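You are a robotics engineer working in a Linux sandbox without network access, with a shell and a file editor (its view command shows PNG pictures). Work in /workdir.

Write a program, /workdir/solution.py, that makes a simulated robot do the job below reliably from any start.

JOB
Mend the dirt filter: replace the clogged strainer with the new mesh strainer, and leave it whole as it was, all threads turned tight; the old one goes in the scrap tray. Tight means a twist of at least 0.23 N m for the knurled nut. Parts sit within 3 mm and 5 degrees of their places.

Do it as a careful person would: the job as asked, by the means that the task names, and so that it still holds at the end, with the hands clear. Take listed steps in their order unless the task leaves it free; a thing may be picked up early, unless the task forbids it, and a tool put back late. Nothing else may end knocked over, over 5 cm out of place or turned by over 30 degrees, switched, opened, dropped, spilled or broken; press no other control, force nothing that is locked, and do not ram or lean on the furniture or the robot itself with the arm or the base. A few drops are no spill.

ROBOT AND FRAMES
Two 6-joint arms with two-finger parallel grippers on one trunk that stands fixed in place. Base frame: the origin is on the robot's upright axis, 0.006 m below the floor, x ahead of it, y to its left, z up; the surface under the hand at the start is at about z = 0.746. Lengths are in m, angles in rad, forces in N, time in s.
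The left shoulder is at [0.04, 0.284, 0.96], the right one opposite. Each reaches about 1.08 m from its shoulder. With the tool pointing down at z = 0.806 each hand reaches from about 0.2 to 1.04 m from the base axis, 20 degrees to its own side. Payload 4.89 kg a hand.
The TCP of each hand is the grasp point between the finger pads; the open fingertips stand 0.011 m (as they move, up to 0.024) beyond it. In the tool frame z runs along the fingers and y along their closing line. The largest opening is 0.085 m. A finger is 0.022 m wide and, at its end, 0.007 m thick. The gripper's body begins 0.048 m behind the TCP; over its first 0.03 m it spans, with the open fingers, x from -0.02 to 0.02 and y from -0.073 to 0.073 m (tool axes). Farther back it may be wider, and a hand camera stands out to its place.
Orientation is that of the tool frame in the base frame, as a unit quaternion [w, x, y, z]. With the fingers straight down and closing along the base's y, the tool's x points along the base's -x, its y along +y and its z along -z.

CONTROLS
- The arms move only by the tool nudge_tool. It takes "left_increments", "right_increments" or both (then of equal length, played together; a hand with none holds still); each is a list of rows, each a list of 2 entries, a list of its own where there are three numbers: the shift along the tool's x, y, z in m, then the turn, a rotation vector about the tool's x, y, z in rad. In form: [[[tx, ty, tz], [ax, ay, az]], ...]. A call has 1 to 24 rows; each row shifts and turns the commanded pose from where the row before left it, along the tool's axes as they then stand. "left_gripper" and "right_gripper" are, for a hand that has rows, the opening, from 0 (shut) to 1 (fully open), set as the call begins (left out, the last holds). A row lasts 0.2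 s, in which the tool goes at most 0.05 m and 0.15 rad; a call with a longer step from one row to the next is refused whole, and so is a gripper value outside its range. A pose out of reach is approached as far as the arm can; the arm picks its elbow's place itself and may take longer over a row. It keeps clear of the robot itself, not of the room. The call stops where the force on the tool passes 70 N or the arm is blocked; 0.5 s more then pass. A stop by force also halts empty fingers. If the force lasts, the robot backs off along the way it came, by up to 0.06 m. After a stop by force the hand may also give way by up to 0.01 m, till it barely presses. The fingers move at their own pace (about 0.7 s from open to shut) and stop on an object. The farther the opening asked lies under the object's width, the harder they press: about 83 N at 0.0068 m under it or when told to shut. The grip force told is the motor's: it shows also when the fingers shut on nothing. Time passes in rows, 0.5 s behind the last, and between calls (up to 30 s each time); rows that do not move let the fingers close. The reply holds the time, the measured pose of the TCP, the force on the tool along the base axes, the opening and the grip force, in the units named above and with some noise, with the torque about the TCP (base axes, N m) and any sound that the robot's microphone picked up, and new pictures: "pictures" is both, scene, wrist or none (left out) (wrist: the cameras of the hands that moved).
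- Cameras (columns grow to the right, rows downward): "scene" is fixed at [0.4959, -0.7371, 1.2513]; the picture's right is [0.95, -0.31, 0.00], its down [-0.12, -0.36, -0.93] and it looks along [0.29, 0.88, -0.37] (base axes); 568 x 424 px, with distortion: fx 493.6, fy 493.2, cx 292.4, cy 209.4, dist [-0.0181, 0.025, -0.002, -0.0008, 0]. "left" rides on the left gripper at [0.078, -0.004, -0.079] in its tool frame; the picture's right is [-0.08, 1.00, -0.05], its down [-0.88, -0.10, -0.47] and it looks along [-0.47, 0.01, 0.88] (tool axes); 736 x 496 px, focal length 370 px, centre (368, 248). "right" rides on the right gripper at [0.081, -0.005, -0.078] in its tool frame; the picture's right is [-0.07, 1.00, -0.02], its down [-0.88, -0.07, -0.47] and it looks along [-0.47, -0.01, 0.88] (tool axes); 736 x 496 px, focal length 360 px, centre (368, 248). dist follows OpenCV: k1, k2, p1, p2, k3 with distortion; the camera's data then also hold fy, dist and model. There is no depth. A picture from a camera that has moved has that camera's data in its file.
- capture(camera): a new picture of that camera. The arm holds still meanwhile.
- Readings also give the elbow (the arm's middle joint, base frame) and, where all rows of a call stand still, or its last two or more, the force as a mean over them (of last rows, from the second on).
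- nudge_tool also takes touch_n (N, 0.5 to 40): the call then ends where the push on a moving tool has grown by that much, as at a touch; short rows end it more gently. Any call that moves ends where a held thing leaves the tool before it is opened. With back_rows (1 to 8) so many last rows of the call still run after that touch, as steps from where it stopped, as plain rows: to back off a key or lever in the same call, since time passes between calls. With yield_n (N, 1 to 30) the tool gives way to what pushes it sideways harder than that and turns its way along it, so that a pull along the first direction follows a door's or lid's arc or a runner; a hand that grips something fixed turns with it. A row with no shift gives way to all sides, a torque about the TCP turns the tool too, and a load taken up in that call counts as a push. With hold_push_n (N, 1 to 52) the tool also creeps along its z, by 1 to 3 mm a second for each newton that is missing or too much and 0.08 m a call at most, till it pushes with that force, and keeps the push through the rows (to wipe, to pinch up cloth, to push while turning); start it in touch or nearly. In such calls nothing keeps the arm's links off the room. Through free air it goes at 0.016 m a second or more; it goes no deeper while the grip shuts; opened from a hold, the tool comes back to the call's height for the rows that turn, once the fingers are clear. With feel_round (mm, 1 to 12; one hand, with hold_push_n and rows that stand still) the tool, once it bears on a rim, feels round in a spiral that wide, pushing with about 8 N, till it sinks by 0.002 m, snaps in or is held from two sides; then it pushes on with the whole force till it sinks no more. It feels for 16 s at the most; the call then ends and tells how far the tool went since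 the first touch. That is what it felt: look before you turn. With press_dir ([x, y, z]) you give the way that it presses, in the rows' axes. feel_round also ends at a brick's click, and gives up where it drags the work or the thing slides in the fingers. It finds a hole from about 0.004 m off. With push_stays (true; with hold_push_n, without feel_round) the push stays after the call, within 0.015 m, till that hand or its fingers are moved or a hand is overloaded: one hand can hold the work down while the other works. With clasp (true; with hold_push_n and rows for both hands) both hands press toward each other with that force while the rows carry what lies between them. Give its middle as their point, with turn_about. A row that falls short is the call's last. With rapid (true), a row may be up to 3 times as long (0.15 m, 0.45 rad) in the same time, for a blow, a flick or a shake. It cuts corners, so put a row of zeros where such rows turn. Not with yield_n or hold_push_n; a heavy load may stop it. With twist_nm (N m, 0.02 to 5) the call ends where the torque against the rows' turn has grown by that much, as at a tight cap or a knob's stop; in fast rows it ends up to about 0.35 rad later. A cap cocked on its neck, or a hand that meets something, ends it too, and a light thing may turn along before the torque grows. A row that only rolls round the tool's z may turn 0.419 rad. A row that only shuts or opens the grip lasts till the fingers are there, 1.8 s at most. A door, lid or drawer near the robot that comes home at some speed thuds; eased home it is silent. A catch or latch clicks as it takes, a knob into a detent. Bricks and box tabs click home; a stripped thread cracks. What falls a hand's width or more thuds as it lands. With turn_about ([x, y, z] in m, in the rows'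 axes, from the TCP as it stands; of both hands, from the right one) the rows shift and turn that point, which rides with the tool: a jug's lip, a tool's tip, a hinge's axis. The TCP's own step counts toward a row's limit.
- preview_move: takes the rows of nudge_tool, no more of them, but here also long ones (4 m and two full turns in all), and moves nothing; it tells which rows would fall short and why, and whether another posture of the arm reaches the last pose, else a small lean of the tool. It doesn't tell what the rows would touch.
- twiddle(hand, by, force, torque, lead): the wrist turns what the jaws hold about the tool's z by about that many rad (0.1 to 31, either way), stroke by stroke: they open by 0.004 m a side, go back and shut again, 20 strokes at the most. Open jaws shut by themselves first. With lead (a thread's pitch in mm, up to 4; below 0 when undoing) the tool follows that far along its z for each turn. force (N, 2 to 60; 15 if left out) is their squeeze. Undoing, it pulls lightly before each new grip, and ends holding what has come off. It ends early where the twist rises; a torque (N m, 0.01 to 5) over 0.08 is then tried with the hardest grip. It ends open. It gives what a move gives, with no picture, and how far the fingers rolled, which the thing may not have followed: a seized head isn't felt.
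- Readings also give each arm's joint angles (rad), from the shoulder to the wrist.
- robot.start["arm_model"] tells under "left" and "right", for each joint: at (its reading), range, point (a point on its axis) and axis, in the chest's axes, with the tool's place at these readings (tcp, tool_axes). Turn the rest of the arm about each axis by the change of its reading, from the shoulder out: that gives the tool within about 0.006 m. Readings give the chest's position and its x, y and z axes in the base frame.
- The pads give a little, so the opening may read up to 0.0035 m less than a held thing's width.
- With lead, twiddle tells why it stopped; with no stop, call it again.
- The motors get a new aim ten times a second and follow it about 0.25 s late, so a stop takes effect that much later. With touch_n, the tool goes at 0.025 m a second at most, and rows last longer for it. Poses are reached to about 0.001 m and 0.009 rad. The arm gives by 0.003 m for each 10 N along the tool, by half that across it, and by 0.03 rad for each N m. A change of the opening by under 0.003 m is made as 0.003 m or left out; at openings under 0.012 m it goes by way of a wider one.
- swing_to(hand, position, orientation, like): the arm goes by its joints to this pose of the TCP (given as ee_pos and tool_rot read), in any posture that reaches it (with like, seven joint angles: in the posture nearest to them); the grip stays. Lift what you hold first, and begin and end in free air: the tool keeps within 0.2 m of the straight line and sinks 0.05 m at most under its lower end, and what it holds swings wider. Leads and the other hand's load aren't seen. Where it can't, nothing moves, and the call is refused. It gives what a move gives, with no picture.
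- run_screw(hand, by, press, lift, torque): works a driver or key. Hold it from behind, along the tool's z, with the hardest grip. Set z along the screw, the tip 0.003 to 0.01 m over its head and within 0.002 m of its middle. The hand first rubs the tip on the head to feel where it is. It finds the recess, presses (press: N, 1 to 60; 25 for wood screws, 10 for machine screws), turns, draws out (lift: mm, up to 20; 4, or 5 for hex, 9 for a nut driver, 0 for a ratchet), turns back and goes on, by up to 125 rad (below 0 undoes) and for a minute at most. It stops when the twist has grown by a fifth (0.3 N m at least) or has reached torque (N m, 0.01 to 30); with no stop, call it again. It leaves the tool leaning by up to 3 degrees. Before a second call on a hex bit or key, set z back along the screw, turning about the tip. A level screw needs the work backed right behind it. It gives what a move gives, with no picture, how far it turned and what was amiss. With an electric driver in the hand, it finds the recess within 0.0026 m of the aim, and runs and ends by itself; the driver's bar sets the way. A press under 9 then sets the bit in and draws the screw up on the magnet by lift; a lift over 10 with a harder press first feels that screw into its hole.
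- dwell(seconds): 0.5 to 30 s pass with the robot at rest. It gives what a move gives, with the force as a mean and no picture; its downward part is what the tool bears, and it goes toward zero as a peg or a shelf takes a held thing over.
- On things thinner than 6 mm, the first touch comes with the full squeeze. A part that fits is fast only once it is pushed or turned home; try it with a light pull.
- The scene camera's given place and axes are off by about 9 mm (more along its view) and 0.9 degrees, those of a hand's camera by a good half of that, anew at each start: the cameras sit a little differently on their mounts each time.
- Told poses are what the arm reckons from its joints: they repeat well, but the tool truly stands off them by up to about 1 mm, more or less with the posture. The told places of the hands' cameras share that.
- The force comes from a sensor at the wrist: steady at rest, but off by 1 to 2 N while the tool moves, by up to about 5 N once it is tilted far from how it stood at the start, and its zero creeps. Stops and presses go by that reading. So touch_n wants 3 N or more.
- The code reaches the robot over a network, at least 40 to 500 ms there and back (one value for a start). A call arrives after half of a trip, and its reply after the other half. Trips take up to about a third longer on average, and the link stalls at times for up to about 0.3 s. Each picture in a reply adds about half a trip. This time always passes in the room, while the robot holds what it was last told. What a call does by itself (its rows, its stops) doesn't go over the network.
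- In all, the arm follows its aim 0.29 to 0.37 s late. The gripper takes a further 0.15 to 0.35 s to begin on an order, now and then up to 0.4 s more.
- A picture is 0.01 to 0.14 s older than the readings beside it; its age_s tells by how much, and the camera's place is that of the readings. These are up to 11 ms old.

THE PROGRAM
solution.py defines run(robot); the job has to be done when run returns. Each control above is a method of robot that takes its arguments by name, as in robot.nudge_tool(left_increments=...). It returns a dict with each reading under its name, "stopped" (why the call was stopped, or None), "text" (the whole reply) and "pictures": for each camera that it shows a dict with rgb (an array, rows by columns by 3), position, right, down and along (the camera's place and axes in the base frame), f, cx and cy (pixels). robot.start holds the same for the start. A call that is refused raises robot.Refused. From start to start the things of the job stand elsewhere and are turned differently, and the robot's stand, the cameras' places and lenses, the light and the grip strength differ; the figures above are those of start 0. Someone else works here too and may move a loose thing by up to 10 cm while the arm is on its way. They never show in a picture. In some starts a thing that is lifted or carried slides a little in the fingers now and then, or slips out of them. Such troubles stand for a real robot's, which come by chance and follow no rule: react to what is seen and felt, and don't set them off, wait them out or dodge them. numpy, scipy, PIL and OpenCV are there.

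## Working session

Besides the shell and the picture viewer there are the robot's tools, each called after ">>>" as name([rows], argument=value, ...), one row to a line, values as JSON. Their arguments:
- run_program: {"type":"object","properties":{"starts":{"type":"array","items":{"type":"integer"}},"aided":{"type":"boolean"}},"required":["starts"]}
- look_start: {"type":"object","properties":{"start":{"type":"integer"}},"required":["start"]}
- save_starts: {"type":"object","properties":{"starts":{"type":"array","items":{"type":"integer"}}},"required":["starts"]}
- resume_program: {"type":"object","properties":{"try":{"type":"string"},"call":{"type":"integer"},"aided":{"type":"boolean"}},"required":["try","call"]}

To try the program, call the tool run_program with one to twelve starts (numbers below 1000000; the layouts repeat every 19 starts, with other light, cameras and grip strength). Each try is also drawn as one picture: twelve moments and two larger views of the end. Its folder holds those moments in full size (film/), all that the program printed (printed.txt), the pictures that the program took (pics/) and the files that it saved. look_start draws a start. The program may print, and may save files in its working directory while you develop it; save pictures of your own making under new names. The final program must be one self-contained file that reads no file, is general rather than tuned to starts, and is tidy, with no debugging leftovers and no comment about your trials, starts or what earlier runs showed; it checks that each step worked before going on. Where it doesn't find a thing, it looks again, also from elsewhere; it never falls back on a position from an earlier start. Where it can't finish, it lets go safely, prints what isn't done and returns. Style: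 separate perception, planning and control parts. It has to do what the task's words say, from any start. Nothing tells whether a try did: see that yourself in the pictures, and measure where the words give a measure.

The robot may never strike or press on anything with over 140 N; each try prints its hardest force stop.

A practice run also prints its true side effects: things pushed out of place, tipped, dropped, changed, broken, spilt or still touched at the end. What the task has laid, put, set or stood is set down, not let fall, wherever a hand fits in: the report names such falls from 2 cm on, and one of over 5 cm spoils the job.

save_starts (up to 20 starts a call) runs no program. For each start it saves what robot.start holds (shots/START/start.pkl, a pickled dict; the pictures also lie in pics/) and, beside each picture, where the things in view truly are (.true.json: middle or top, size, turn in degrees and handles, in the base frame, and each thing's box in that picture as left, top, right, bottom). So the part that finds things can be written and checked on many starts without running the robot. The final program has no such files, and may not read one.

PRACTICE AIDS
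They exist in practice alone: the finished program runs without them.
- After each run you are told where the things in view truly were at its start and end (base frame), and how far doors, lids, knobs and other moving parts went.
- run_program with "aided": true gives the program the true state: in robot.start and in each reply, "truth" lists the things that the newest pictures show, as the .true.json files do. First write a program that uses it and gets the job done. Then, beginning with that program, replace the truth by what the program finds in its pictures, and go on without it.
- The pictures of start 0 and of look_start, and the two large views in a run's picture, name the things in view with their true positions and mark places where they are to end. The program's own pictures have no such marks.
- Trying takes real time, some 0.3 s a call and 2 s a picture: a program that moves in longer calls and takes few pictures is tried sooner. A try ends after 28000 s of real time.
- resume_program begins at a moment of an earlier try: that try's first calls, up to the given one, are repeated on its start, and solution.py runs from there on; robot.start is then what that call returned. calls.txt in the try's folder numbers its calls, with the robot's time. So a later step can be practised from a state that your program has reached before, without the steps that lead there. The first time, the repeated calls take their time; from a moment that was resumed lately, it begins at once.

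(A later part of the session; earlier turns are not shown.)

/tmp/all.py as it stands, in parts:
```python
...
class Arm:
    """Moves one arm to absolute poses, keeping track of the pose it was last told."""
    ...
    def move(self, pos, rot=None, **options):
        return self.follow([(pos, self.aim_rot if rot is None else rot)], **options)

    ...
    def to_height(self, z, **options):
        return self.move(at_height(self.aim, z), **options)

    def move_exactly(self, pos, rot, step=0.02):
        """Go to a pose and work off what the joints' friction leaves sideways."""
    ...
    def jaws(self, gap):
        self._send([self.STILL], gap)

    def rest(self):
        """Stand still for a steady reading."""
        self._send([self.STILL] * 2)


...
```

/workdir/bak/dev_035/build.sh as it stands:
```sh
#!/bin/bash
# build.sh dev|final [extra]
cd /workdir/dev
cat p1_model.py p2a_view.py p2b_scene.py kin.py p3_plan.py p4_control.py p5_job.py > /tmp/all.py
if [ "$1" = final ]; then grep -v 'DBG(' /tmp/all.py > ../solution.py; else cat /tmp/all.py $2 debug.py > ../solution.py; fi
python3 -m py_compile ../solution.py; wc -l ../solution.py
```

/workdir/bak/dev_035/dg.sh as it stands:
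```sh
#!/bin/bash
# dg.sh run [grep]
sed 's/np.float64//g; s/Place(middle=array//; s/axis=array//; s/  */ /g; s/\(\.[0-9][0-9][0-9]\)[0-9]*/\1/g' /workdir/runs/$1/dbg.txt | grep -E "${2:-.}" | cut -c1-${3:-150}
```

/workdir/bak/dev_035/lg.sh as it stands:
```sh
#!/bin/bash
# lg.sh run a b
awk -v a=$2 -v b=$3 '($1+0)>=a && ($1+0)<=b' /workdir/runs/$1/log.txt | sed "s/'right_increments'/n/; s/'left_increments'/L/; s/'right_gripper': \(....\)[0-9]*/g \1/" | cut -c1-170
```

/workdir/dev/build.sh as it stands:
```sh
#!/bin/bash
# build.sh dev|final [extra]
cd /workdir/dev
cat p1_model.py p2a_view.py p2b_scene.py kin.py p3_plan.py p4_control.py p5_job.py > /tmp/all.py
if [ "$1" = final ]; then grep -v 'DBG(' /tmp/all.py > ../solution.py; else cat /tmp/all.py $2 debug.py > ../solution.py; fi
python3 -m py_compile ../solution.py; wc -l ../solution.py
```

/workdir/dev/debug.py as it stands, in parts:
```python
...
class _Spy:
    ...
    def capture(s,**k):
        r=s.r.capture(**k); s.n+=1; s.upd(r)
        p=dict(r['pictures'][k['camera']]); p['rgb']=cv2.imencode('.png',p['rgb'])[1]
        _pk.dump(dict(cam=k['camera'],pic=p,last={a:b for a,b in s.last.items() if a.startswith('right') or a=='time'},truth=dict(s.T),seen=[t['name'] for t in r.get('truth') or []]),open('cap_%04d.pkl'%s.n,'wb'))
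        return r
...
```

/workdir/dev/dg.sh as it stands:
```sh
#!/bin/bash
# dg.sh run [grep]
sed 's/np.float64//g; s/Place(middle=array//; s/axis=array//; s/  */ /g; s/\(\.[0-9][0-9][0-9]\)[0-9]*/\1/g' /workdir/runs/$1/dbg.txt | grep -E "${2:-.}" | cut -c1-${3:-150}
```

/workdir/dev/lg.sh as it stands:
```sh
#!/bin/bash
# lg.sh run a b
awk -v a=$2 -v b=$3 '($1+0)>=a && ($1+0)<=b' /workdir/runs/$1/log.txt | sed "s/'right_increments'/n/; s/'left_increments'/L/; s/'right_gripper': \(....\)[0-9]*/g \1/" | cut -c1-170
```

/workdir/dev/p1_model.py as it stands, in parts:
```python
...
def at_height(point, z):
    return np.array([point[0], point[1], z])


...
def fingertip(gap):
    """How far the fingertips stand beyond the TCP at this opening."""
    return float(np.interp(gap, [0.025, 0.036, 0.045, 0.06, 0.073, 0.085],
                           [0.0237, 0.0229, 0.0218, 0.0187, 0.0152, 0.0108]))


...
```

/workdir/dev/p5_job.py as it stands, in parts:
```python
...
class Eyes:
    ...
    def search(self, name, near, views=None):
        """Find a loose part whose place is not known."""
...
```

View /workdir/pics/a.png

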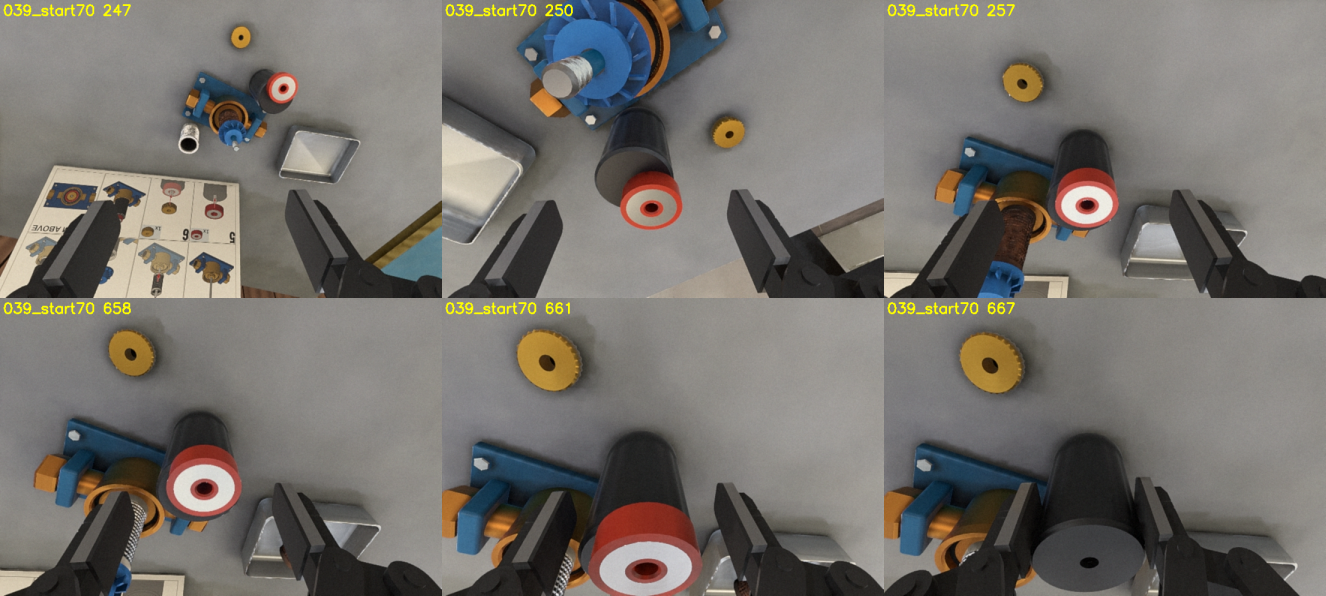

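```bash
cd /workdir/dev; cp x_e.py x_torque.py; ./lg.sh 037_start40 158 170; sed -n 160,170p /workdir/runs/037_start40/calls.txt | cut -c1-150
cat > x_e.py <<'EOF'

def run(robot):
    arm=Arm(robot,'right')
    def show(t):
        SPY.capture(camera='right')
        print(t, arm.pos, arm.force, arm.gap, [(n,SPY.T[n]['centre'],SPY.T[n]['tilt']) for n in ('magnet ring','filter bowl')])
    arm.rest(); show('start')
    c=np.array(SPY.T['magnet ring']['centre']); w=0.042*1.061
    z=c[2]-0.0074+0.003+fingertip(w)
    arm.to_height(z+0.03); arm.move(at_height(c,z+0.03),gap=w+0.018); arm.move_exactly(at_height(c,z),arm.aim_rot)
    arm.jaws(w-0.005); arm.rest(); show('grip')
    for d in (0.002,0.004,0.008,0.012):
        arm.move(at_height(c,z)+[d,0,0],step=0.002); arm.rest(); show('side %g'%d)
    arm.move(at_height(c,z),step=0.002); arm.rest(); show('back')
    for d in (0.002,0.004,0.008,0.016,0.03):
        arm.move(at_height(c,z+d),step=0.002); arm.rest(); show('up %g'%d)
    arm.to_height(z-0.002,step=0.002,touch_n=4); arm.rest(); show('down')
    arm.to_height(z+0.04); arm.rest(); show('fast up')
EOF
./build.sh dev x_e.py
```

```text
158 t313.3 p[0.4982, 0.0131, 0.8403] f[0.7, -1.3, -2.0] tz0.02 gap0.0591 35.8 {n: 2} off [-0.8 -0.7 -0.2] [-0.  2.  1.] | 
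160 t314.8 p[0.4982, 0.0131, 0.8404] f[0.9, -1.2, -1.9] tz0.02 gap0.0591 35.5 {n: 1} off [-0.8 -1.  -0.3] [-0.  2.  1.] | 
161 t315.9 p[0.4985, 0.0118, 0.834] f[0.2, -0.7, -2.3] tz0.01 gap0.0591 36.2 {'touch_n': 4, n: 2} off [-1.1  0.3  0.1] [0. 0. 1.] | 
162 t317.6 p[0.4989, 0.0118, 0.8281] f[0.3, -1.7, -2.1] tz0.02 gap0.0591 36.4 {'touch_n': 4, n: 24} off [-1.5  0.3  0. ] [-2. -0.  1.] | stopped in row 6 (right hand): th
163 t318.9 p[0.4984, 0.0123, 0.828] f[0.4, -1.5, -0.6] tz0.0 gap0.0653 0.1 {n: 1, g 0.76} off [-0.8 -0.2  0.1] [ 0. -0.  1.] | 
164 t320.2 p[0.4984, 0.0123, 0.828] f[0.3, -1.3, -0.5] tz0.02 gap0.0752 0.0 {n: 1, g 0.88} off [-0.8 -0.2  0.1] [ 0. -0.  1.] | 
165 t321.5 p[0.4982, 0.0124, 0.8584] f[0.0, -1.0, -0.1] tz-0.01 gap0.0752 0.0 {n: 3} off [-0.6 -0.3 -0.3] [-2.  2.  1.] | 
166 t322.4 p[0.4984, 0.0125, 0.8813] f[-0.2, -1.4, -0.5] tz0.0 gap0.0752 0.1 {n: 1} off [-0.8 -0.4 -0.2] [-2.  2.  1.] | 
167 t325.3 p[0.5087, -0.1338, 1.0698] f[0.0, -0.7, 0.1] tz0.0 gap0.0851 0.0 {n: 11, g 1.0} off [0.  0.7 0.2] [-4.  1.  1.] | 
168 t326.4 p[0.5088, -0.1333, 1.0697] f[-0.1, -0.7, 0.0] tz0.0 gap0.0851 0.1 {n: 2} off [-0.1  0.2  0.3] [-2.  2.  1.] | 
170 t332.2 p[0.6241, -0.0962, 0.9664] f[0.5, -1.4, -0.3] tz0.01 gap0.0851 0.2 {n: 24, g 1.0} off [-1.3  0.2  0.4] [-0. -3.  1.] | 
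160 314.8 s nudge_tool
161 315.9 s nudge_tool
162 317.6 s nudge_tool
163 318.9 s nudge_tool
164 320.2 s nudge_tool
165 321.5 s nudge_tool
166 322.4 s nudge_tool
167 325.3 s nudge_tool
168 326.4 s nudge_tool
169 326.5 s capture
170 332.2 s nudge_tool
2103 ../solution.py
```

>>> resume_program(try="037_start40", call=166, aided=true)

```text
start 40: the program ran to its end; ended at 363 s after 44 calls; force stops 0; side effects: df magnet is still touched; picture: runs/040_start40/film.png
truly, at the start (base frame, m): mesh strainer middle [0.515, -0.237, 0.782], turned -13.0 degrees; filter bowl middle [0.633, -0.093, 0.841], turned -95.0 degrees; magnet ring middle [0.633, -0.093, 0.893], turned -95.0 degrees; knurled nut middle [0.633, -0.093, 0.909], turned -95.0 degrees; scrap tray top [0.628, 0.135, 0.754], turned -92.0 degrees; scrap tray middle [0.628, 0.135, 0.766], turned -92.0 degrees
truly, at the end (base frame, m): mesh strainer middle [0.515, -0.237, 0.782], turned -13.0 degrees; swirl insert middle [0.633, -0.093, 0.867], turned -95.0 degrees; filter bowl middle [0.5, 0.014, 0.794], turned -94.0 degrees; magnet ring middle [0.499, 0.013, 0.886], turned -94.0 degrees; knurled nut middle [0.509, -0.092, 0.758], turned -14.0 degrees; clogged strainer middle [0.633, -0.093, 0.828], turned -95.0 degrees; scrap tray top [0.628, 0.135, 0.754], turned -92.0 degrees; scrap tray middle [0.628, 0.135, 0.766], turned -92.0 degrees
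start [0.4983 0.0124 0.8809] [-0.12 -1.31 -0.61] 0.0752 [('magnet ring', [0.498, 0.013, 0.846], 0), ('filter bowl', [0.498, 0.013, 0.794], 0)]
grip [0.4978 0.0128 0.8636] [ 0.22 -1.37  0.41] 0.0439 [('magnet ring', [0.498, 0.013, 0.846], 0), ('filter bowl', [0.498, 0.013, 0.794], 0)]
side 0.002 [0.4999 0.0125 0.8635] [ 0.32 -1.29  0.02] 0.0439 [('magnet ring', [0.5, 0.012, 0.846], 0), ('filter bowl', [0.499, 0.013, 0.794], 0)]
side 0.004 [0.5021 0.0131 0.8635] [ 0.14 -1.48  0.04] 0.0439 [('magnet ring', [0.502, 0.013, 0.846], 0), ('filter bowl', [0.5, 0.013, 0.794], 0)]
side 0.008 [0.5058 0.0129 0.8635] [-0.53 -1.41 -0.08] 0.0439 [('magnet ring', [0.506, 0.013, 0.846], 0), ('filter bowl', [0.501, 0.013, 0.794], 0)]
side 0.012 [0.5102 0.0133 0.8636] [-0.39 -1.38 -0.11] 0.0439 [('magnet ring', [0.51, 0.013, 0.846], 0), ('filter bowl', [0.503, 0.014, 0.794], 0)]
back [0.4991 0.0128 0.8635] [ 0.4  -1.32 -0.04] 0.0439 [('magnet ring', [0.499, 0.013, 0.846], 0), ('filter bowl', [0.5, 0.014, 0.794], 0)]
up 0.002 [0.4991 0.0127 0.8644] [ 0.63 -1.61 -1.5 ] 0.0439 [('magnet ring', [0.499, 0.013, 0.847], 0), ('filter bowl', [0.5, 0.014, 0.794], 0)]
up 0.004 [0.4985 0.0133 0.8669] [ 0.51 -0.93 -1.22] 0.0439 [('magnet ring', [0.499, 0.013, 0.85], 0), ('filter bowl', [0.5, 0.014, 0.794], 0)]
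up 0.008 [0.4984 0.0131 0.8704] [ 0.47 -1.2  -1.58] 0.0439 [('magnet ring', [0.499, 0.013, 0.853], 0), ('filter bowl', [0.5, 0.014, 0.794], 0)]
up 0.016 [0.4982 0.0129 0.8793] [ 0.11 -1.35 -2.15] 0.0439 [('magnet ring', [0.499, 0.013, 0.862], 0), ('filter bowl', [0.5, 0.014, 0.794], 0)]
up 0.03 [0.4986 0.0131 0.8929] [ 0.15 -1.23 -1.79] 0.0439 [('magnet ring', [0.499, 0.013, 0.876], 0), ('filter bowl', [0.5, 0.014, 0.794], 0)]
down [0.4988 0.0132 0.8634] [ 0.29 -1.25  0.16] 0.0439 [('magnet ring', [0.499, 0.013, 0.846], 0), ('filter bowl', [0.5, 0.014, 0.794], 0)]
fast up [0.4985 0.0128 0.9032] [-0.3  -0.75 -1.91] 0.0439 [('magnet ring', [0.499, 0.013, 0.886], 0), ('filter bowl', [0.5, 0.014, 0.794], 0)]
```

```bash
cd /workdir/runs; ls | tr '\n' ' '; grep -l 'hold ring' */dbg.txt */printed.txt 2>/dev/null | tr '\n' ' '
```

```text
002_start0 003_start0 004_start0 005_start0 006_start0 007_start0 008_start0 009_start0 010_start0 011_start0 012_start0 013_start0 014_start28 014_start30 014_start31 014_start32 014_start34 014_start36 015_start21 016_start21 017_start21 018_start21 018_start22 019_start22 020_start22 021_start22 022_start22 023_start21 024_start21 025_start21 026_start21 027_start22 028_start21 029_start22 030_start21 031_start0 031_start21 031_start22 031_start23 032_start21 033_start0 034_start22 034_start23 034_start24 034_start25 034_start26 034_start27 034_start28 034_start29 034_start30 034_start31 034_start34 034_start37 035_start23 035_start24 035_start26 035_start29 035_start30 035_start31 035_start37 036_start38 036_start39 036_start40 036_start41 036_start44 036_start46 036_start47 036_start51 036_start52 036_start53 036_start54 036_start55 037_start40 037_start46 037_start47 038_start57 038_start58 038_start59 038_start60 038_start61 038_start62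 038_start63 038_start64 038_start65 038_start66 039_start58 039_start61 039_start65 039_start67 039_start68 039_start69 039_start70 039_start71 039_start72 039_start73 040_start40 017_start21/dbg.txt 018_start21/dbg.txt 018_start22/dbg.txt 038_start58/dbg.txt 038_start60/dbg.txt 038_start64/dbg.txt 039_start58/dbg.txt 039_start72/dbg.txt 039_start73/dbg.txt 
```

```bash
cd /workdir/dev; for r in 017_start21 018_start21 018_start22; do echo == $r; ./dg.sh $r '' 170 | grep -n -i -E 'ring|bowl|!!|TROUBLE' | head -20; done; for r in 019_start22 020_start22 021_start22 022_start22 023_start21 024_start21 025_start21 026_start21 027_start22 028_start21 029_start22 030_start21; do echo == $r; head -c 1300 ../runs/$r/printed.txt; done
```

```text
== 017_start21
17:[194 513s] on rod ring -1.268 0.243 ERR [-0.7 -0.1 -0.2] tilt 0/0
18:[205 533s] missed ring 0.04 0.1
19:[212 545s] on rod ring 0 0 ERR [-0.7 -0.1 -0.1] tilt 0/0
20:[216 552s] on rod ring 0 0 ERR [-0.7 -0.1 -0.1] tilt 0/0
21:[225 566s] search ring ([0.888, 0.035, 0.822]), ([0.367, 0.060, 0.928])) 0.527
22:[234 595s] !! call [0.997, -0.523, 0.915] None ['right hand out of reach, approached as far as the arm can: row 6 (row 6: joint 3 at its end (1 is at the shoulder); short
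23:[239 608s] on rod ring 1.238 0.359 ERR [-0.7 -0.1 1.1] tilt 0/0
24:[245 616s] on rod ring 1.438 0.359 ERR [-0.7 -0.1 1.3] tilt 0/0
25:[253 625s] hold ring [-0.5 -0.4 18.2] 0.38 seen [-0.8 0.2 1.6] -0.005 0.043 51.9 ERR [ 0.1 -0.4 1.2] tilt 0/0
26:[307 863s] set down ring True [21.7 22.9 5.6] [ 0.788 -0.065 0.764]
27:[327 899s] on rod bowl 4.812 0.503 ERR [-3.7 -1.1 -0.1] tilt 0/6
28:[330 907s] !! call [0.672, -0.084, 0.902] stopped in row 3 (right hand): the force on the tool passed its limit at 83 N (the reading None []
29:[337 916s] on rod bowl 6.823 0.338 ERR [ 0.3 -2.1 2. ] tilt 0/4
30:[344 925s] hold bowl [ 1.7 -1.3 40.4] 0.54 seen [ 0.095 -0.182 -0.189 ] 0.008 0.059 52.9 ERR [-0.6 -3.3 2. ] tilt 0/3
31:[442 1402s] set down bowl True [-69. 61.1 -26.6] [ 0.434 -0.013 0.770]
33:[466 1450s] !! call [0.639, -0.029, 0.900] stopped in row 4 (right hand): the force on the tool passed its limit at 116 N (the readin None []
36:[497 1524s] !! call [0.520, -0.021, 1.050] None ['right hand out of reach, approached as far as the arm can: row 7 (row 7: joint 4 at its end (1 is at the shoulder); shor
37:[520 1588s] !! call [0.562, -0.063, 0.784] stopped in row 8 (right hand): the force on the tool passed its limit at 98 N (the reading None []
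38:[521 1590s] !! call [0.564, -0.066, 1.049] thud, thud, thud, thud []
39:[522 1593s] !! call [0.564, -0.066, 1.049] None ['left hand out of reach, approached as far as the arm can: row 11 (row 11: the arm would meet the other arm; short by 0.0
== 018_start21
18:[140 287s] on rod ring 0.272 0.295 ERR [-0.6 0. 1.3] tilt 0/0
19:[146 295s] hold ring [ 0.3 -0.8 18.2] 0.37 seen [-1.3 0.7 1.8] 0.001 0.043 52.3 ERR [-0.6 -0.6 1.3] tilt 0/0
21:[154 307s] set down ring True [ 0.355 0.448 -0.039] [ 0.762 -0.102 0.758]
22:[174 342s] on rod bowl -2.967 0.787 ERR [-0.6 0. -1.7] tilt 0/0
23:[183 354s] hold bowl [-1.2 0.3 38.7] 0.61 seen [-0.634 -0.126 0.616] 0.002 0.059 53 ERR [ 0.3 0.3 -1.7] tilt 0/0
24:[184 357s] !! call [0.632, -0.093, 0.990] stopped in row 10 (right hand): the held thing left the tool; the commanded pose is now th None []
25:[188 363s] on rod bowl -3.613 0.779 ERR [ 0.4 1. -2.3] tilt 0/0
26:[194 371s] on rod bowl -3.728 0.782 ERR [ 0.4 1. -2.4] tilt 0/0
27:[200 380s] hold bowl [-0.8 -0.1 38. ] 0.67 seen [-0.19 0.019 -0.025] 0.006 0.059 53.3 ERR [ 0.9 0.2 -2.4] tilt 0/0
29:[208 394s] set down bowl True [-0. 0.4 -3.6] [ 0.672 -0.262 0.792 ]
53:[380 658s] approach bowl 0.493 ERR [ 0.1 -0.1 1.6] tilt 0/0
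54:[383 660s] approach bowl 0.526 ERR [-0. -0.3 1.6] tilt 0/0
55:[386 664s] approach bowl 0.577 ERR [2. 0.7 1.6] tilt 0/0
56:[394 673s] hold bowl [-0.5 0.1 37.7] 0.52 seen [ 0.350 -0.181 -0.338] 0.011 0.059 53.5 ERR [2.2 0.5 1.6] tilt 0/0
58:[404 691s] push bowl True 30.3 [ 0.520 -0.148] [ 2.1 0.7 -0.9]
59:[405 697s] !! call [0.633, -0.092, 0.88] stopped in row 3 (right hand): it sank and bears again, or is held from two sides; the com None []
60:[406 698s] push bowl True -0 [1.394 0.663] [ 1. -0.7 0.9]
61:[412 705s] on rod bowl -4.097 0.818 ERR [ 0.4 0. -2.8] tilt 0/0
62:[415 707s] on rod bowl -4.01 0.851 ERR [ 0.4 0. -2.7] tilt 0/0
63:[423 718s] hold bowl [-1.2 -0.2 37.9] 0.57 seen [-0.159 0.025 -0.476] 0.011 0.059 53.2 ERR [ 1.1 0.2 -2.7] tilt 0/0
== 018_start22
18:[137 297s] on rod ring -1.512 0.493 ERR [ 0.4 -0.4 0.2] tilt 0/0
19:[145 306s] hold ring [-0.1 0.3 17.6] 0.67 seen [-0.275 0.028 0.330] -0.004 0.039 25.3 ERR [ 0.3 -0.1 0.3] tilt 0/0
21:[153 318s] set down ring True [1.2 0.8 5. ] [ 0.542 -0.036 0.747]
22:[173 354s] on rod bowl -0.959 0.150 ERR [ 7.4 -2.4 -25.4] tilt 0/20
23:[182 365s] hold bowl [-1. -0.9 38.3] 0.37 seen [-0.244 0.118 0.056] -0.010 0.052 23.4 ERR [ 8.3 2. -25.4] tilt 0/20
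25:[190 380s] set down bowl False [ 0.1 0.2 -7.6] [ 0.691 -0.242 0.768 ]
27:[198 389s] set down bowl False [-0. 0.5 -7.1] [ 0.691 -0.242 0.768]
29:[206 398s] set down bowl False [-0. -0.4 -7.8] [ 0.691 -0.242 0.767]
31:[214 408s] set down bowl False [ 0.1 0.1 -8. ] [ 0.691 -0.242 0.767]
33:[222 417s] set down bowl False [ 0.2 0.1 -8.2] [ 0.691 -0.242 0.767]
35:[230 426s] set down bowl False [-0.1 -0.2 -8.1] [ 0.691 -0.242 0.767]
37:[238 435s] set down bowl False [ 0.5 -0.1 -8.7] [ 0.691 -0.242 0.766]
39:[246 445s] set down bowl False [-0. -0. -8.8] [ 0.691 -0.242 0.766]
== 019_start22
grip [ 0.661  -0.0822  0.882 ] [0.04 0.22 0.36] -0.01 0.0396 25.4 [([0.661, -0.082, 0.864], -93.0, 0), ([0.661, -0.082, 0.817], -93.0, 0)]
0.8829 [0.16 0.17 0.48] None
0.8829 [0.19 0.19 0.41] None
0.8832 [0.29 0.11 0.36] None
0.8841 [0.   0.13 0.26] None
0.8846 [-0.16  0.22 -1.13] None
0.885 [-0.13 -0.08 -1.57] None
0.8856 [ 0.01  0.09 -1.58] None
0.8864 [-0.01  0.16 -1.38] None
up [ 0.6612 -0.0821  0.8938] [-0.3 -0.2 -2. ] -0.01 0.0396 24.8 [([0.661, -0.082, 0.876], -93.0, 0), ([0.661, -0.082, 0.829], -93.0, 0)]
twist [ 0.6611 -0.0821  0.8942] [ 0.1  0.  -1.2] -0.01 0.0396 24.9 [([0.661, -0.082, 0.876], -122.0, 0), ([0.661, -0.082, 0.829], -122.0, 0)]
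down [ 0.6613 -0.0822  0.8815] [-1.05 -0.65  5.45] -0.02 0.0396 25.0 [([0.661, -0.082, 0.864], -121.0, 0), ([0.661, -0.082, 0.817], -121.0, 0)]
twist [ 0.6613 -0.0823  0.8814] [0.2 0.1 4.6] -0.03 0.0396 24.3 [([0.661, -0.082, 0.864], -93.0, 0), ([0.661, -0.082, 0.817], -93.0, 0)]
up [ 0.6614 -0.0825  0.8941] [ 0.2  0.  -1.8] 0.0 0.0396 24.0 [([0.661, -0.082, 0.877], -93.0, 0), ([0.661, -0.082, 0.83], -93.0, 0)]
== 020_start22
hard UP [ 0.6613 -0.0821  0.8953] [-0.2  0.3 -1.9] [-0.03 -0.05 -0.02] 63.7 [(0.877, -93.0, 0), (0.83, -93.0, 0)] 
jerk [ 0.6612 -0.0824  0.9032] [ 0.4 -0.1 -1.8] [0.02 0.03 0.  ] 35.0 [(0.885, -93.0, 0), (0.838, -93.0, 0)] 
side [ 0.6611 -0.0817  0.8833] [ 2.4 -3.  -1. ] [-0.01 -0.1  -0.01] 34.5 [(0.865, -93.0, 0), (0.818, -93.0, 0)] 
side UP [ 0.6613 -0.0817  0.895 ] [ 0.2  0.  -1.4] [ 0.01  0.01 -0.02] 34.8 [(0.877, -93.0, 0), (0.83, -93.0, 0)] 
side [ 0.6612 -0.0818  0.8835] [ 1.5 -8.4 -0.3] [-0.13 -0.02  0.01] 34.7 [(0.866, -93.0, 0), (0.819, -93.0, 0)] 
side UP [ 0.6607 -0.0826  0.8952] [ 0.1  0.3 -2.3] [-0.02  0.   -0.01] 34.5 [(0.877, -93.0, 0), (0.83, -93.0, 0)] 
tilt [ 0.6611 -0.0814  0.8865] [-0.9  0.7 -1.9] [ 0.02 -0.01 -0.03] 34.8 [(0.869, -93.0, 2), (0.822, -93.0, 1)] 
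tilt UP [ 0.6613 -0.0818  0.8955] [ 0.1 -0.2 -2. ] [ 0.   -0.02  0.  ] 33.7 [(0.877, -93.0, 0), (0.83, -93.0, 2)] 
tilt [ 0.6612 -0.0807  0.8894] [-0.6 -1.7  6.4] [ 0.11  0.04 -0.01] 34.3 [(0.872, -92.0, 3), (0.823, -92.0, 2)] 
tilt UP [ 0.6611 -0.0824  0.894 ] [ 0.6 -0.2 -1.5] [ 0.02 -0.02  0.  ] 32.1 [(0.875, -88.0, 3), (0.827, -88.0, 4)] 
== 021_start22
False [ 0.6594 -0.08    0.825 ] [ 0.6589 -0.0801  0.8242]
held [ 0.6609 -0.0821  0.8836] [ 0.05  0.13 -0.04] [ 0.02 -0.03  0.  ] 31.9 [(0.864, -93.0, 0), (0.817, -93.0, 0)] 
1.0:-0.3 1.0:-0.3 1.5:-0.5 2.3:-0.4 2.3:-0.4 3.1:-1.3 3.1:-1.3 3.8:-1.5 3.8:-1.5 4.4:-1.4 4.4:-1.5 5.1:-1.6 5.8:-1.5 5.7:-1.5 6.6:-1.7 6.6:-1.7 7.3:-1.5 7.3:-1.5 8.0:-1.8 8.7:-1.8 8.7:-1.8 9.4:-1.7
up [ 0.661  -0.0823  0.8924] [-0.08  0.1  -1.68] [ 0.01 -0.06 -0.02] 32.3 [(0.873, -93.0, 0), (0.817, -94.0, 0)] 
9.1:-1.7 8.9:-1.7 8.6:-1.7 8.0:-1.8 7.7:-1.8 7.2:-1.7 6.7:-1.8 6.4:-1.7 6.1:-1.7 5.6:-1.7 5.3:-1.7 5.0:-1.7 4.5:-1.8 3.3:-1.4 3.3:-1.4 3.3:-1.4 3.0:-1.4 1.8:-1.3 1.8:-1.3 1.8:-1.3 0.4:-0.8 0.4:-0.9 0.4:-0.9 0.0:0.4
0.0:-0.0 0.7:-1.1 0.7:-1.2 0.7:-1.1 1.7:-1.1 2.2:-1.3 2.2:-1.3 2.8:-1.2 2.8:-1.2 3.7:-1.4 3.7:-1.5 4.3:-1.4 5.0:-1.3 4.9:-1.3 5.9:-1.4 5.8:-1.4 6.4:-1.6 6.3:-1.6 7.1:-1.4 7.1:-1.5 7.8:-1.5 8.3:-1.4
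up [ 0.6612 -0.0818  0.8913] [ 0.36  0.55 -1.44] [-0.04  0.05 -0.01] 31.5 [(0.873, -92.0, 1), (0.818, -96.0, 0)] 
== 022_start22
tilt 0.000 [ 0.661  -0.0821  0.8833] [-0.14 -0.07 -0.08] [0.06 0.02 0.01] 51.7 [(0.864, -93.0, 0), (0.817, -93.0, 0)] 
  4 [ 0.6609 -0.0823  0.8865] [ 0.2  0.  -1.5] [0.02 0.01 0.  ] 51.2 [(0.867, -93.0, 0), (0.821, -93.0, 0)] 
  12 [ 0.6611 -0.0823  0.8946] [ 0.4  0.  -1.7] [0.02 0.04 0.01] 51.6 [(0.875, -93.0, 0), (0.828, -93.0, 0)] 
tilt 0.025 [ 0.6608 -0.0816  0.8836] [ 0.1  1.7 -1.3] [ 0.09 -0.01 -0.02] 51.8 [(0.865, -93.0, 1), (0.818, -93.0, 1)] 
  4 [ 0.6611 -0.0812  0.8873] [ 0.2  0.5 -1.4] [-0.07  0.02  0.  ] 51.9 [(0.868, -93.0, 1), (0.821, -93.0, 1)] 
  12 [ 0.6608 -0.0818  0.8948] [ 0.  -0.6 -2. ] [ 0.08 -0.05 -0.01] 51.5 [(0.876, -93.0, 0), (0.829, -93.0, 0)] 
tilt 0.045 [ 0.661  -0.0811  0.8836] [-0.7  0.1 -0.5] [ 0.39  0.13 -0.06] 50.9 [(0.865, -93.0, 1), (0.818, -93.0, 1)] 
  4 [ 0.6608 -0.0809  0.8876] [ 0.2  0.  -1.8] [0.02 0.01 0.  ] 50.9 [(0.868, -93.0, 2), (0.821, -93.0, 1)] 
  12 [ 0.661  -0.0822  0.8948] [ 2.4 -3.2 -3.4] [-0.1  -0.06 -0.01] 51.4 [(0.876, -93.0, 1), (0.828, -93.0, 5)] 
tilt 0.065 [ 0.6605 -0.0808  0.884 ] [ 0.8 -1.7  0.7] [ 0.02 -0.02 -0.01] 51.4 [(0.865, -93.0, 3), (0.818, -93.0, 1)] 
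  4 [ 0.6606 -0.0812  0.8879] [-0.1  0.2 -1.8] [-0.03 -0.02  0.  ] 51.0 [(0.869, -93.0, 3), (0.821, -93.0, 1)] 
  12 [ 0.6612 -0.082   0.8948] [ 1.5 -4.  -3.4== 023_start21
tilt 0.000 [ 0.6327 -0.093   0.8936] [ 1.7 -0.7 -0.3] [ 0.09  0.26 -0.03] 89.1 [(0.867, -95.0, 0), (0.828, -95.0, 0)] 
  4 [ 0.6328 -0.0929  0.8977] [ 1.4 -0.6 -0.3] [ 0.07  0.22 -0.04] 88.9 [(0.87, -95.0, 0), (0.828, -95.0, 0)] 
  12 [ 0.6328 -0.0929  0.9051] [ 1.9 -0.6 -1.2] [ 0.07  0.3  -0.04] 89.0 [(0.878, -95.0, 0), (0.828, -95.0, 0)] 
tilt 0.025 [ 0.6326 -0.0926  0.894 ] [ 1.9 -0.6 -0.2] [ 0.06  0.29 -0.02] 88.9 [(0.867, -95.0, 1), (0.828, -95.0, 0)] 
  4 [ 0.6324 -0.0926  0.8979] [ 1.6 -0.3 -0.7] [ 0.03  0.24 -0.03] 89.0 [(0.871, -95.0, 1), (0.828, -95.0, 0)] 
  12 [ 0.6321 -0.0927  0.9059] [ 1.  -0.4 -0.3] [ 0.05  0.15 -0.03] 89.1 [(0.879, -95.0, 0), (0.828, -95.0, 0)] 
tilt 0.045 [ 0.6321 -0.0924  0.8948] [ 1.3 -0.4 -0.2] [ 0.12  0.2  -0.04] 89.6 [(0.868, -95.0, 2), (0.828, -94.0, 0)] 
  4 [ 0.6317 -0.0923  0.898 ] [ 1.1 -0.1 -0.6] [ 0.01  0.21 -0.03] 88.4 [(0.871, -95.0, 2), (0.828, -94.0, 0)] 
  12 [ 0.6324 -0.0921  0.9057] [ 1.6 -1.2 -0.9] [ 0.11  0.26 -0.04] 88.7 [(0.879, -95.0, 0), (0.828, -94.0, 0)] 
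tilt 0.065 [ 0.6322 -0.0916  0.8947] [ 0.8  0.1 -0.7] [ 0.07  0.21 -0.04] 88.1 [(0.868, -95.0, 3), (0.828, -95.0, 0)] 
  4 [ 0.6322 -0.0916  0.8985] [ 1.4 -0.5  0.1] [ 0.07  0.25 -0.03] 88.7 [(0.871, -95.0, 3), (0.828, -95.0, 0)] 
  12 [ 0.6326 -0.0921  0.9067] [ 1.3 -== 024_start21
[ 0.0252  0.0341 -0.9991]
start [ 0.6325 -0.0932  0.8927] [ 1.68 -0.17  0.12] 27.0 [(0.867, -95.0, 0), (0.828, -98.0, 0)] 
up [ 0.6326 -0.0933  0.8953] [ 1.58 -0.72 -1.4 ] 26.6 [(0.87, -95.0, 0), (0.831, -98.0, 0)] 
up [ 0.6326 -0.0931  0.901 ] [ 1.25 -0.82 -1.29] 26.4 [(0.875, -95.0, 0), (0.837, -98.0, 0)] 
up [ 0.6328 -0.0932  0.9124] [ 1.78 -0.29 -0.93] 27.0 [(0.887, -95.0, 0), (0.848, -98.0, 0)] 
down [ 0.6329 -0.0931  0.8929] [ 1.64 -0.43 -0.39] 26.4 [(0.867, -95.0, 0), (0.829, -98.0, 0)] 
regrip [ 0.6323 -0.0935  0.8939] [ 1.16 -0.7  -0.17] 33.3 [(0.867, -95.0, 0), (0.828, -99.0, 0)] 
up [ 0.6325 -0.093   0.9047] [ 1.01 -0.27 -0.88] 33.2 [(0.878, -95.0, 0), (0.839, -99.0, 0)] 
press [ 0.6323 -0.0928  0.8936] [-0.88 -1.59 10.25] 33.1 [(0.866, -95.0, 0), (0.828, -99.0, 0)] 
up [ 0.6322 -0.0927  0.9041] [ 0.83 -0.48 -0.8 ] 33.3 [(0.877, -95.0, 0), (0.839, -99.0, 0)] 
press [ 0.6325 -0.0928  0.8935] [-0.96 -2.15 13.2 ] 33.6 [(0.866, -95.0, 0), (0.828, -99.0, 0)] 
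up [ 0.6325 -0.0928  0.9312] [-1.11 -1.93 -2.29] 32.9 [(0.904, -95.0, 0), (0.866, -99.0, 0)] 
== 025_start21
start [ 0.6322 -0.0925  0.8921] [ 0.23 -0.42  0.48] [ 0.06  0.04 -0.02] 53.4 [([0.632, -0.093, 0.867], -95.0, 0), ([0.633, -0.093, 0.828], -95.0, 0)] 
0.0:0.5 0.0:0.4 0.9:0.2 0.9:0.2 0.9:0.2 0.9:0.2 0.9:0.2 1.8:0.1 1.8:0.1 1.8:0.0 1.8:0.0 1.8:-0.0 2.7:-0.5 2.7:-0.5 2.7:-0.4 2.7:-0.5 3.7:-0.3 3.6:-0.2 3.7:-0.2 3.6:-0.2
up [ 0.632  -0.0926  0.8957] [ 0.03 -0.04 -0.25] [ 0.01  0.02 -0.01] 53.3 [([0.632, -0.093, 0.87], -95.0, 0), ([0.633, -0.093, 0.828], -94.0, 0)] 
press [ 0.6326 -0.0924  0.8918] [ 0.09 -1.02  8.33] [ 0.1   0.21 -0.03] 53.5 [([0.633, -0.092, 0.867], -95.0, 0), ([0.633, -0.093, 0.828], -94.0, 0)] 
0.0:0.0 0.0:0.0 0.0:0.0 0.0:0.0 1.0:-0.1 1.0:-0.1 1.0:-0.1 1.0:-0.1 1.0:-0.1 2.1:-0.0 2.1:0.0 2.1:0.0 2.1:-0.0 2.1:-0.0 2.8:-0.4 2.8:-0.4 2.8:-0.4 2.8:-0.4 2.8:-0.4 3.9:-0.5
up [ 0.6322 -0.0924  0.8958] [ 0.32 -0.43 -0.46] [ 0.04  0.04 -0.03] 25.4 [([0.632, -0.093, 0.87], -95.0, 0), ([0.633, -0.093, 0.828], -94.0, 0)] 
== 026_start21
start [ 0.6325 -0.0932  0.8927] [ 1.68 -0.17  0.12] [ 0.    0.22 -0.01] 27.0 [([0.633, -0.093, 0.867], -95.0, 0), ([0.632, -0.093, 0.828], -98.0, 0)] 
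high [ 0.6327 -0.093   0.9586] [ 1.2  -0.14 -1.1 ] [ 0.05  0.16 -0.04] 55.4 [([0.633, -0.093, 0.933], -95.0, 0), ([0.632, -0.093, 0.894], -98.0, 0)] 
side [ 0.6305 -0.0844  0.9584] [ 1.38 -1.07 -0.88] [ 0.15  0.21 -0.03] 54.7 [([0.631, -0.084, 0.933], -95.0, 0), ([0.63, -0.084, 0.894], -98.0, 0)] 
0.0:-1.5 0.9:-1.4 0.9:-1.4 2.3:-1.1
side [ 0.6296 -0.0823  0.9581] [ 1.29 -0.81 -0.95] [ 0.12  0.21 -0.03] 54.2 [([0.63, -0.082, 0.932], -95.0, 0), ([0.629, -0.082, 0.894], -98.0, 0)] 
0.0:-1.1 0.7:-1.7 0.9:-2.4 1.4:-3.1
side [ 0.6291 -0.081   0.9585] [ 1.89 -2.78 -0.8 ] [ 0.05  0.28 -0.02] 55.2 [([0.629, -0.081, 0.933], -95.0, 0), ([0.629, -0.082, 0.894], -98.0, 1)] 
0.0:-3.1 1.3:-1.0 1.3:-0.7 2.2:-0.5
side [ 0.6285 -0.0789  0.9584] [ 1.11 -0.2  -0.91] [-0.01  0.14 -0.03] 54.5 [([0.629, -0.079, 0.933], -95.0, 0), ([0.633, -0.093, 0.828], -126.0, 0)] 
0.0:-0.6 1.6:-0.9 1.5:-1.0 2.6:-1.1
side [ 0.6277 -0.0764  0.9585] [ 1.39 -0.73 -0.57] [ 0.06  0.21 -0.03] 55.4 [([0.628, -0.077, 0.933], -95.0, 0), ([0.633, -0.093, 0.828], -126.0, 0)] 
== 027_start22
rest [ 0.6609 -0.2327  0.841 ] [ 0.04 -0.14 -0.25] [-0.01  0.    0.  ] [([0.661, -0.233, 0.822], 0), ([0.661, -0.233, 0.775], 0)] 
tilt 0.080 [ 0.6607 -0.2306  0.8423] [-0.82  0.97  8.15] [ 0.28 -0.03 -0.01] [([0.661, -0.232, 0.823], 3), ([0.662, -0.234, 0.777], 3)] 
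  12 [ 0.6605 -0.2331  0.8518] [ 0.12 -0.14 -1.72] [ 0.08  0.05 -0.02] [([0.66, -0.233, 0.833], 1), ([0.66, -0.232, 0.786], 1)] 
tilt 0.140 [ 0.6598 -0.2293  0.8433] [0.17 0.28 8.81] [0.15 0.07 0.  ] [([0.66, -0.232, 0.825], 7), ([0.662, -0.237, 0.778], 7)] 
  12 [ 0.6603 -0.2327  0.8517] [ 0.2   0.16 -2.23] [-0.02  0.03 -0.01] [([0.66, -0.233, 0.833], 1), ([0.66, -0.232, 0.786], 1)] 
tilt 0.200 [ 0.6591 -0.2269  0.8433] [-0.52  0.77  7.32] [ 0.09  0.11 -0.02] [([0.66, -0.23, 0.825], 10), ([0.663, -0.238, 0.779], 10)] 
  12 [ 0.6603 -0.2331  0.8521] [ 0.21 -0.08 -1.79] [ 0.04  0.03 -0.01] [([0.66, -0.233, 0.833], 1), ([0.66, -0.232, 0.787], 1)] 
== 028_start21
rest [ 0.663  -0.2331  0.8468] [ 1.9  -0.81  0.35] [ 0.06  0.28 -0.02] [([0.663, -0.233, 0.82], 0), ([0.662, -0.233, 0.782], 0)] 
tilt 0.080 [ 0.6628 -0.2299  0.8478] [ 1.06 -0.68  6.38] [ 0.25  0.24 -0.03] [([0.664, -0.232, 0.821], 4), ([0.663, -0.233, 0.782], 1)] 
  12 [ 0.663  -0.233   0.8578] [ 1.07 -0.73 -0.99] [ 0.07  0.2  -0.03] [([0.663, -0.233, 0.831], 1), ([0.662, -0.232, 0.793], 0)] 
tilt 0.140 [ 0.6623 -0.2287  0.8487] [ 1.16 -0.61  8.78] [ 0.2   0.25 -0.06] [([0.664, -0.232, 0.822], 7), ([0.663, -0.233, 0.782], 0)] 
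  12 [ 0.6636 -0.2329  0.8579] [ 1.11 -0.61 -1.31] [ 0.06  0.19 -0.03] [([0.664, -0.233, 0.831], 1), ([0.663, -0.233, 0.793], 0)] 
tilt 0.200 [ 0.6617 -0.2264  0.8498] [ 1.01 -0.04  8.92] [ 0.14  0.19 -0.06] [([0.663, -0.231, 0.823], 11), ([0.663, -0.233, 0.782], 0)] 
  12 [ 0.6632 -0.233   0.8582] [ 1.78 -0.53 -1.24] [ 0.06  0.28 -0.04] [([0.664, -0.233, 0.831], 0), ([0.663, -0.233, 0.793], 0)] 
== 029_start22
up [ 0.5 -0.1 -1.7] [0.03 0.06 0.  ] [(0.868, 0), (0.822, 0)] 
tilt 0.040 [-0.9  1.9 -1.3] [ 0.2  -0.01 -0.02] [(0.869, 2), (0.822, 1)] 
tilt -0.040 [ 0.7 -1.4 -1. ] [-0.05 -0.02 -0.01] [(0.869, 1), (0.822, 1)] 
tilt 0.040 [-0.5  0.1  0.1] [ 0.16 -0.02  0.  ] [(0.869, 2), (0.822, 2)] 
tilt -0.040 [ 0.7 -2.3 -2.1] [-0.38 -0.23 -0.04] [(0.868, 1), (0.821, 1)] 
tilt 0.060 [ 0.2 -1.1 -1.7] [ 0.04 -0.02  0.01] [(0.868, 2), (0.821, 1)] 
tilt -0.060 [ 0.7 -1.2 -3.3] [-0.53 -0.22 -0.05] [(0.869, 2), (0.821, 0)] 
tilt 0.060 [-1.  -0.3 -1.1] [ 0.28  0.11 -0.04] [(0.867, 2), (0.82, 1)] 
tilt -0.060 [ 1.6 -0.8 -1. ] [-0.35 -0.18 -0.03] [(0.867, 2), (0.82, 0)] 
tilt 0.000 [ 0.5 -0.4 -3.3] [0.29 0.08 0.  ] [(0.868, 1), (0.821, 1)] 
  12 [ 0.  -0.3 -1.7] [ 0.05 -0.01 -0.02] [(0.877, 1), (0.829, 0)] 
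== 030_start21
up [ 1.2 -0.7 -1.6] [ 0.08  0.19 -0.04] [(0.871, 0), (0.833, 0)] 
tilt 0.040 [ 2.1 -0.7 -1.5] [ 0.14  0.29 -0.04] [(0.872, 2), (0.833, 1)] 
tilt -0.040 [ 0.9  0.5 -0.7] [ 0.05  0.18 -0.02] [(0.872, 3), (0.828, 0)] 
tilt 0.040 [ 0.7 -0.3 -0.6] [ 0.06  0.24 -0.03] [(0.872, 2), (0.828, 0)] 
tilt -0.040 [ 1.3 -0.6 -0.6] [ 0.07  0.21 -0.02] [(0.872, 3), (0.828, 0)] 
tilt 0.060 [ 1.5 -0.4  0. ] [ 0.05  0.23 -0.04] [(0.872, 3), (0.828, 0)] 
tilt -0.060 [ 1.7 -0.2 -1. ] [0.04 0.28 0.  ] [(0.871, 4), (0.828, 0)] 
tilt 0.060 [ 1.4 -0.8 -0.4] [ 0.09  0.22 -0.04] [(0.871, 3), (0.828, 0)] 
tilt -0.060 [ 1.4  0.4 -1. ] [ 0.    0.23 -0.01] [(0.871, 4), (0.828, 0)] 
tilt 0.000 [ 1.6 -0.6 -0.7] [ 0.08  0.24 -0.02] [(0.871, 0), (0.828, 0)] 
  12 [ 1.8 -0.8 -0.8] [ 0.1   0.26 -0.03] [(0.88, 0), (0.828, 0)] 
```

```bash
cd /workdir/dev; for r in /workdir/runs/03[789]_*; do ./dg.sh $(basename $r) '\] hold ' 200 | sed "s|^|$(basename $r) |"; done | python3 -c "
import sys,re,collections
d=collections.defaultdict(list)
for l in sys.stdin:
    m=re.search(r'hold ([a-z ]+) \[.*?\] ([0-9.]+) seen',l)
    d[m[1]].append(float(m[2]))
    if float(m[2])<0.65: print(l.strip())
for k,v in d.items(): v.sort(); print(k,len(v),v[:8])
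"; for r in /workdir/runs/03[789]_*; do ./dg.sh $(basename $r) 'closer bowl with|approach bowl' 200 | sed "s|^|$(basename $r) |"; done | sed 's/(\[.*\]))//' | awk '{print}' | cut -c1-90 | awk 'NR%2==0' | head -60
```

```text
038_start61 [299 619s] hold bowl [-22.1 7.1 18.1] 0.39 seen [-2.5 -0.3 0.3] 1.11e-16 0.055 39.8 ERR [-3.8 5.3 0.1] tilt 90/90
039_start67 [463 892s] hold bowl [-0.1 0.2 25.1] 0.4 seen [-4.5 -0.1 -2.2] -8.674e-19 0.058 38.4 ERR [-2.9 -1.2 7.1] tilt 0/0
039_start69 [499 1092s] hold insert [ 2. 0. 17.7] 0.54 seen [-8.9 -0.7 15.4] 1.11e-16 0.040 19 ERR [ 0.4 -0.7 1.8] tilt 123/122
039_start70 [667 1855s] hold bowl [-0.5 0. 25.6] 0.27 seen [-11. 0.2 -12.1] -4.337e-19 0.052 17.3 ERR [-16.2 -4.6 6.1] tilt 0/0
039_start71 [297 657s] hold insert [ 3.1 0. 19.1] 0.57 seen [ 0.566 -0.097 -0.861] 0 0.038 29.5 ERR [-0.1 -0.6 2. ] tilt 123/122
039_start72 [614 1347s] hold bowl [-22.1 0.1 21.9] 0.63 seen [-0.199 0.146 0.339] 0 0.058 23.4 ERR [-0.2 0.3 -0.3] tilt 89/90
nut 68 [0.82, 0.86, 0.9, 0.91, 0.92, 0.92, 0.92, 0.93]
bowl 65 [0.27, 0.39, 0.4, 0.63, 0.66, 0.67, 0.68, 0.69]
insert 68 [0.54, 0.57, 0.69, 0.75, 0.75, 0.76, 0.76, 0.76]
old strainer 28 [0.67, 0.7, 0.71, 0.72, 0.73, 0.73, 0.74, 0.74]
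new strainer 27 [0.72, 0.73, 0.76, 0.77, 0.81, 0.81, 0.82, 0.85]
ring 7 [0.86, 0.89, 0.93, 0.93, 0.94, 0.94, 0.96]
037_start40 [359 618s] approach bowl 0.888 ERR [-0.3 -0.6 7.9] tilt 0/0
037_start47 [377 721s] approach bowl 0.844 ERR [0.3 0.3 8.4] tilt 0/0
037_start47 [383 729s] approach bowl 0.941 ERR [0.7 0.1 8.4] tilt 0/0
038_start57 [505 903s] approach bowl 0.806 ERR [0. 0.4 8.9] tilt 0/0
038_start58 [271 561s] approach bowl 0.835 ERR [ 0.7 -0.2 -0.4] tilt 90/90
038_start58 [277 570s] approach bowl 0.787 ERR [ 0.2 -0.3 -0.4] tilt 90/90
038_start59 [513 1093s] approach bowl 0.806 ERR [-2.8 -2. 7.8] tilt 0/0
038_start59 [519 1101s] approach bowl 0.905 ERR [1.1 0.1 7.8] tilt 0/0
038_start60 [416 874s] approach bowl 0.831 ERR [-0.3 0.6 8. ] tilt 0/0
038_start60 [487 1038s] approach bowl 0.910 ERR [-52.8 30.1 1.2] tilt 0/0
038_start60 [493 1048s] approach bowl 0.974 ERR [-52.8 30.1 1.2] tilt 0/0
038_start61 [291 608s] approach bowl 0.953 ERR [ 1.1 -0.2 0.1] tilt 90/90
038_start61 [334 695s] approach bowl 0.933 ERR [ 0.6 -0.6 0.3] tilt 89/90
038_start61 [340 704s] approach bowl 0 ERR [ 0.5 -0.8 0.3] tilt 89/90
038_start61 [366 763s] approach bowl 0.838 ERR [-0.2 -0.7 0.4] tilt 90/90
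038_start61 [393 825s] approach bowl 0.929 ERR [ 0.6 -0.7 0.2] tilt 89/90
038_start61 [399 834s] approach bowl 0 ERR [ 0.4 -0.7 0.2] tilt 89/90
038_start61 [426 895s] approach bowl 0.899 ERR [ 0.3 -0.5 0.4] tilt 89/90
038_start61 [453 956s] approach bowl 0.927 ERR [ 0.5 -0.8 0.2] tilt 89/90
038_start61 [459 965s] approach bowl 0 ERR [ 0.3 -1.1 0.2] tilt 89/90
038_start61 [486 1025s] approach bowl 0.894 ERR [ 0.4 -0.8 0.4] tilt 89/90
038_start64 [543 1155s] approach bowl 0.861 ERR [ 0.2 -0.7 7.2] tilt 0/0
038_start64 [549 1164s] approach bowl 0.892 ERR [ 0.3 -0.7 7.2] tilt 0/0
038_start64 [626 1357s] approach bowl 0.873 ERR [-0.1 -0.5 -1.1] tilt 90/90
038_start64 [658 1424s] approach bowl 0.906 ERR [ 0.2 -0.5 0. ] tilt 0/0
038_start64 [664 1434s] approach bowl 0.928 ERR [ 0.3 -0.4 0. ] tilt 0/0
038_start66 [422 771s] approach bowl 0.872 ERR [-0.4 -0.1 8. ] tilt 0/0
038_start66 [428 778s] approach bowl 0.991 ERR [-0.4 -0.1 8. ] tilt 0/0
038_start66 [503 932s] approach bowl 0.976 ERR [ 0.5 -0.5 0.7] tilt 10/10
038_start66 [537 990s] approach bowl 0.964 ERR [0.4 0.1 0.7] tilt 0/0
038_start66 [543 997s] approach bowl 0.976 ERR [ 0.3 -0. 0.7] tilt 0/0
039_start58 [286 606s] approach bowl 0.882 ERR [ 1.2 -1.4 0.9] tilt 89/90
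039_start58 [312 663s] approach bowl 0.964 ERR [ 1.3 -1.3 0.7] tilt 89/90
039_start58 [318 672s] approach bowl 0.862 ERR [ 0.7 -1.1 0.7] tilt 89/90
039_start58 [607 1166s] approach bowl 0.842 ERR [ 0.7 -0.6 0.8] tilt 0/0
039_start61 [597 1155s] approach bowl 0.846 ERR [-0.2 0.2 7.4] tilt 0/0
039_start61 [603 1162s] approach bowl 0.783 ERR [ 0.2 -0. 7.4] tilt 0/0
039_start65 [555 1149s] approach bowl 0.904 ERR [0.3 0.5 7.2] tilt 0/0
039_start67 [188 410s] closer bowl with ring  0.748 ERR [-1.6 -3.6 7.1] tilt 0/0
039_start67 [452 879s] approach bowl 0.696 ERR [-1.6 -3.6 7.1] tilt 0/0
039_start68 [396 720s] approach bowl 0.890 ERR [ 0.6 -1.5 7.1] tilt 0/0
039_start68 [402 727s] approach bowl 0.854 ERR [ 0.7 -1.4 7.1] tilt 0/0
039_start69 [574 1219s] approach bowl 0.868 ERR [0.1 1.2 7.8] tilt 0/0
039_start70 [257 620s] closer bowl with ring  0.482 ERR [ 0.2 -4.3 -10.5] tilt 166/0
039_start70 [304 869s] closer bowl with ring  0.664 ERR [-16. -0.6 5.9] tilt 0/0
039_start70 [343 1072s] closer bowl with ring  0.511 ERR [ 12.2 -9.4 -10.6] tilt 136/0
039_start70 [655 1838s] approach bowl 0.666 ERR [-16.2 -0.9 6.1] tilt 0/0
039_start70 [661 1847s] approach bowl 0.649 ERR [-16.4 -1. 6.1] tilt 0/0
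039_start70 [849 2305s] approach bowl 0.917 ERR [ -47.8 -198.1 -0.7] tilt 0/0
039_start71 [471 992s] approach bowl 0.810 ERR [0.1 1. 7.5] tilt 0/0
039_start71 [477 1000s] approach bowl 0.794 ERR [0.1 1. 7.5] tilt 0/0
039_start72 [406 858s] approach bowl 0.875 ERR [-0.5 -0.1 7. ] tilt 0/0
039_start72 [481 1047s] approach bowl 0.796 ERR [-0. 0.3 -0.7] tilt 89/90
039_start72 [512 1131s] approach bowl 0.906 ERR [-0.4 0.5 -0.6] tilt 89/90
039_start72 [518 1142s] approach bowl 0.717 ERR [-0.9 -1. -0.6] tilt 89/90
039_start72 [553 1213s] approach bowl 0.929 ERR [-0.8 -0.3 -0.3] tilt 0/0
039_start72 [600 1325s] approach bowl 0.987 ERR [-0.8 0.1 -0.3] tilt 89/90
039_start72 [606 1336s] approach bowl 0.740 ERR [-0.5 0.1 -0.3] tilt 89/90
039_start72 [642 1413s] approach bowl 0.915 ERR [-0.9 0.3 -0.3] tilt 0/0
039_start72 [688 1516s] approach bowl 0.938 ERR [-0.3 0.5 -0.3] tilt 0/0
```

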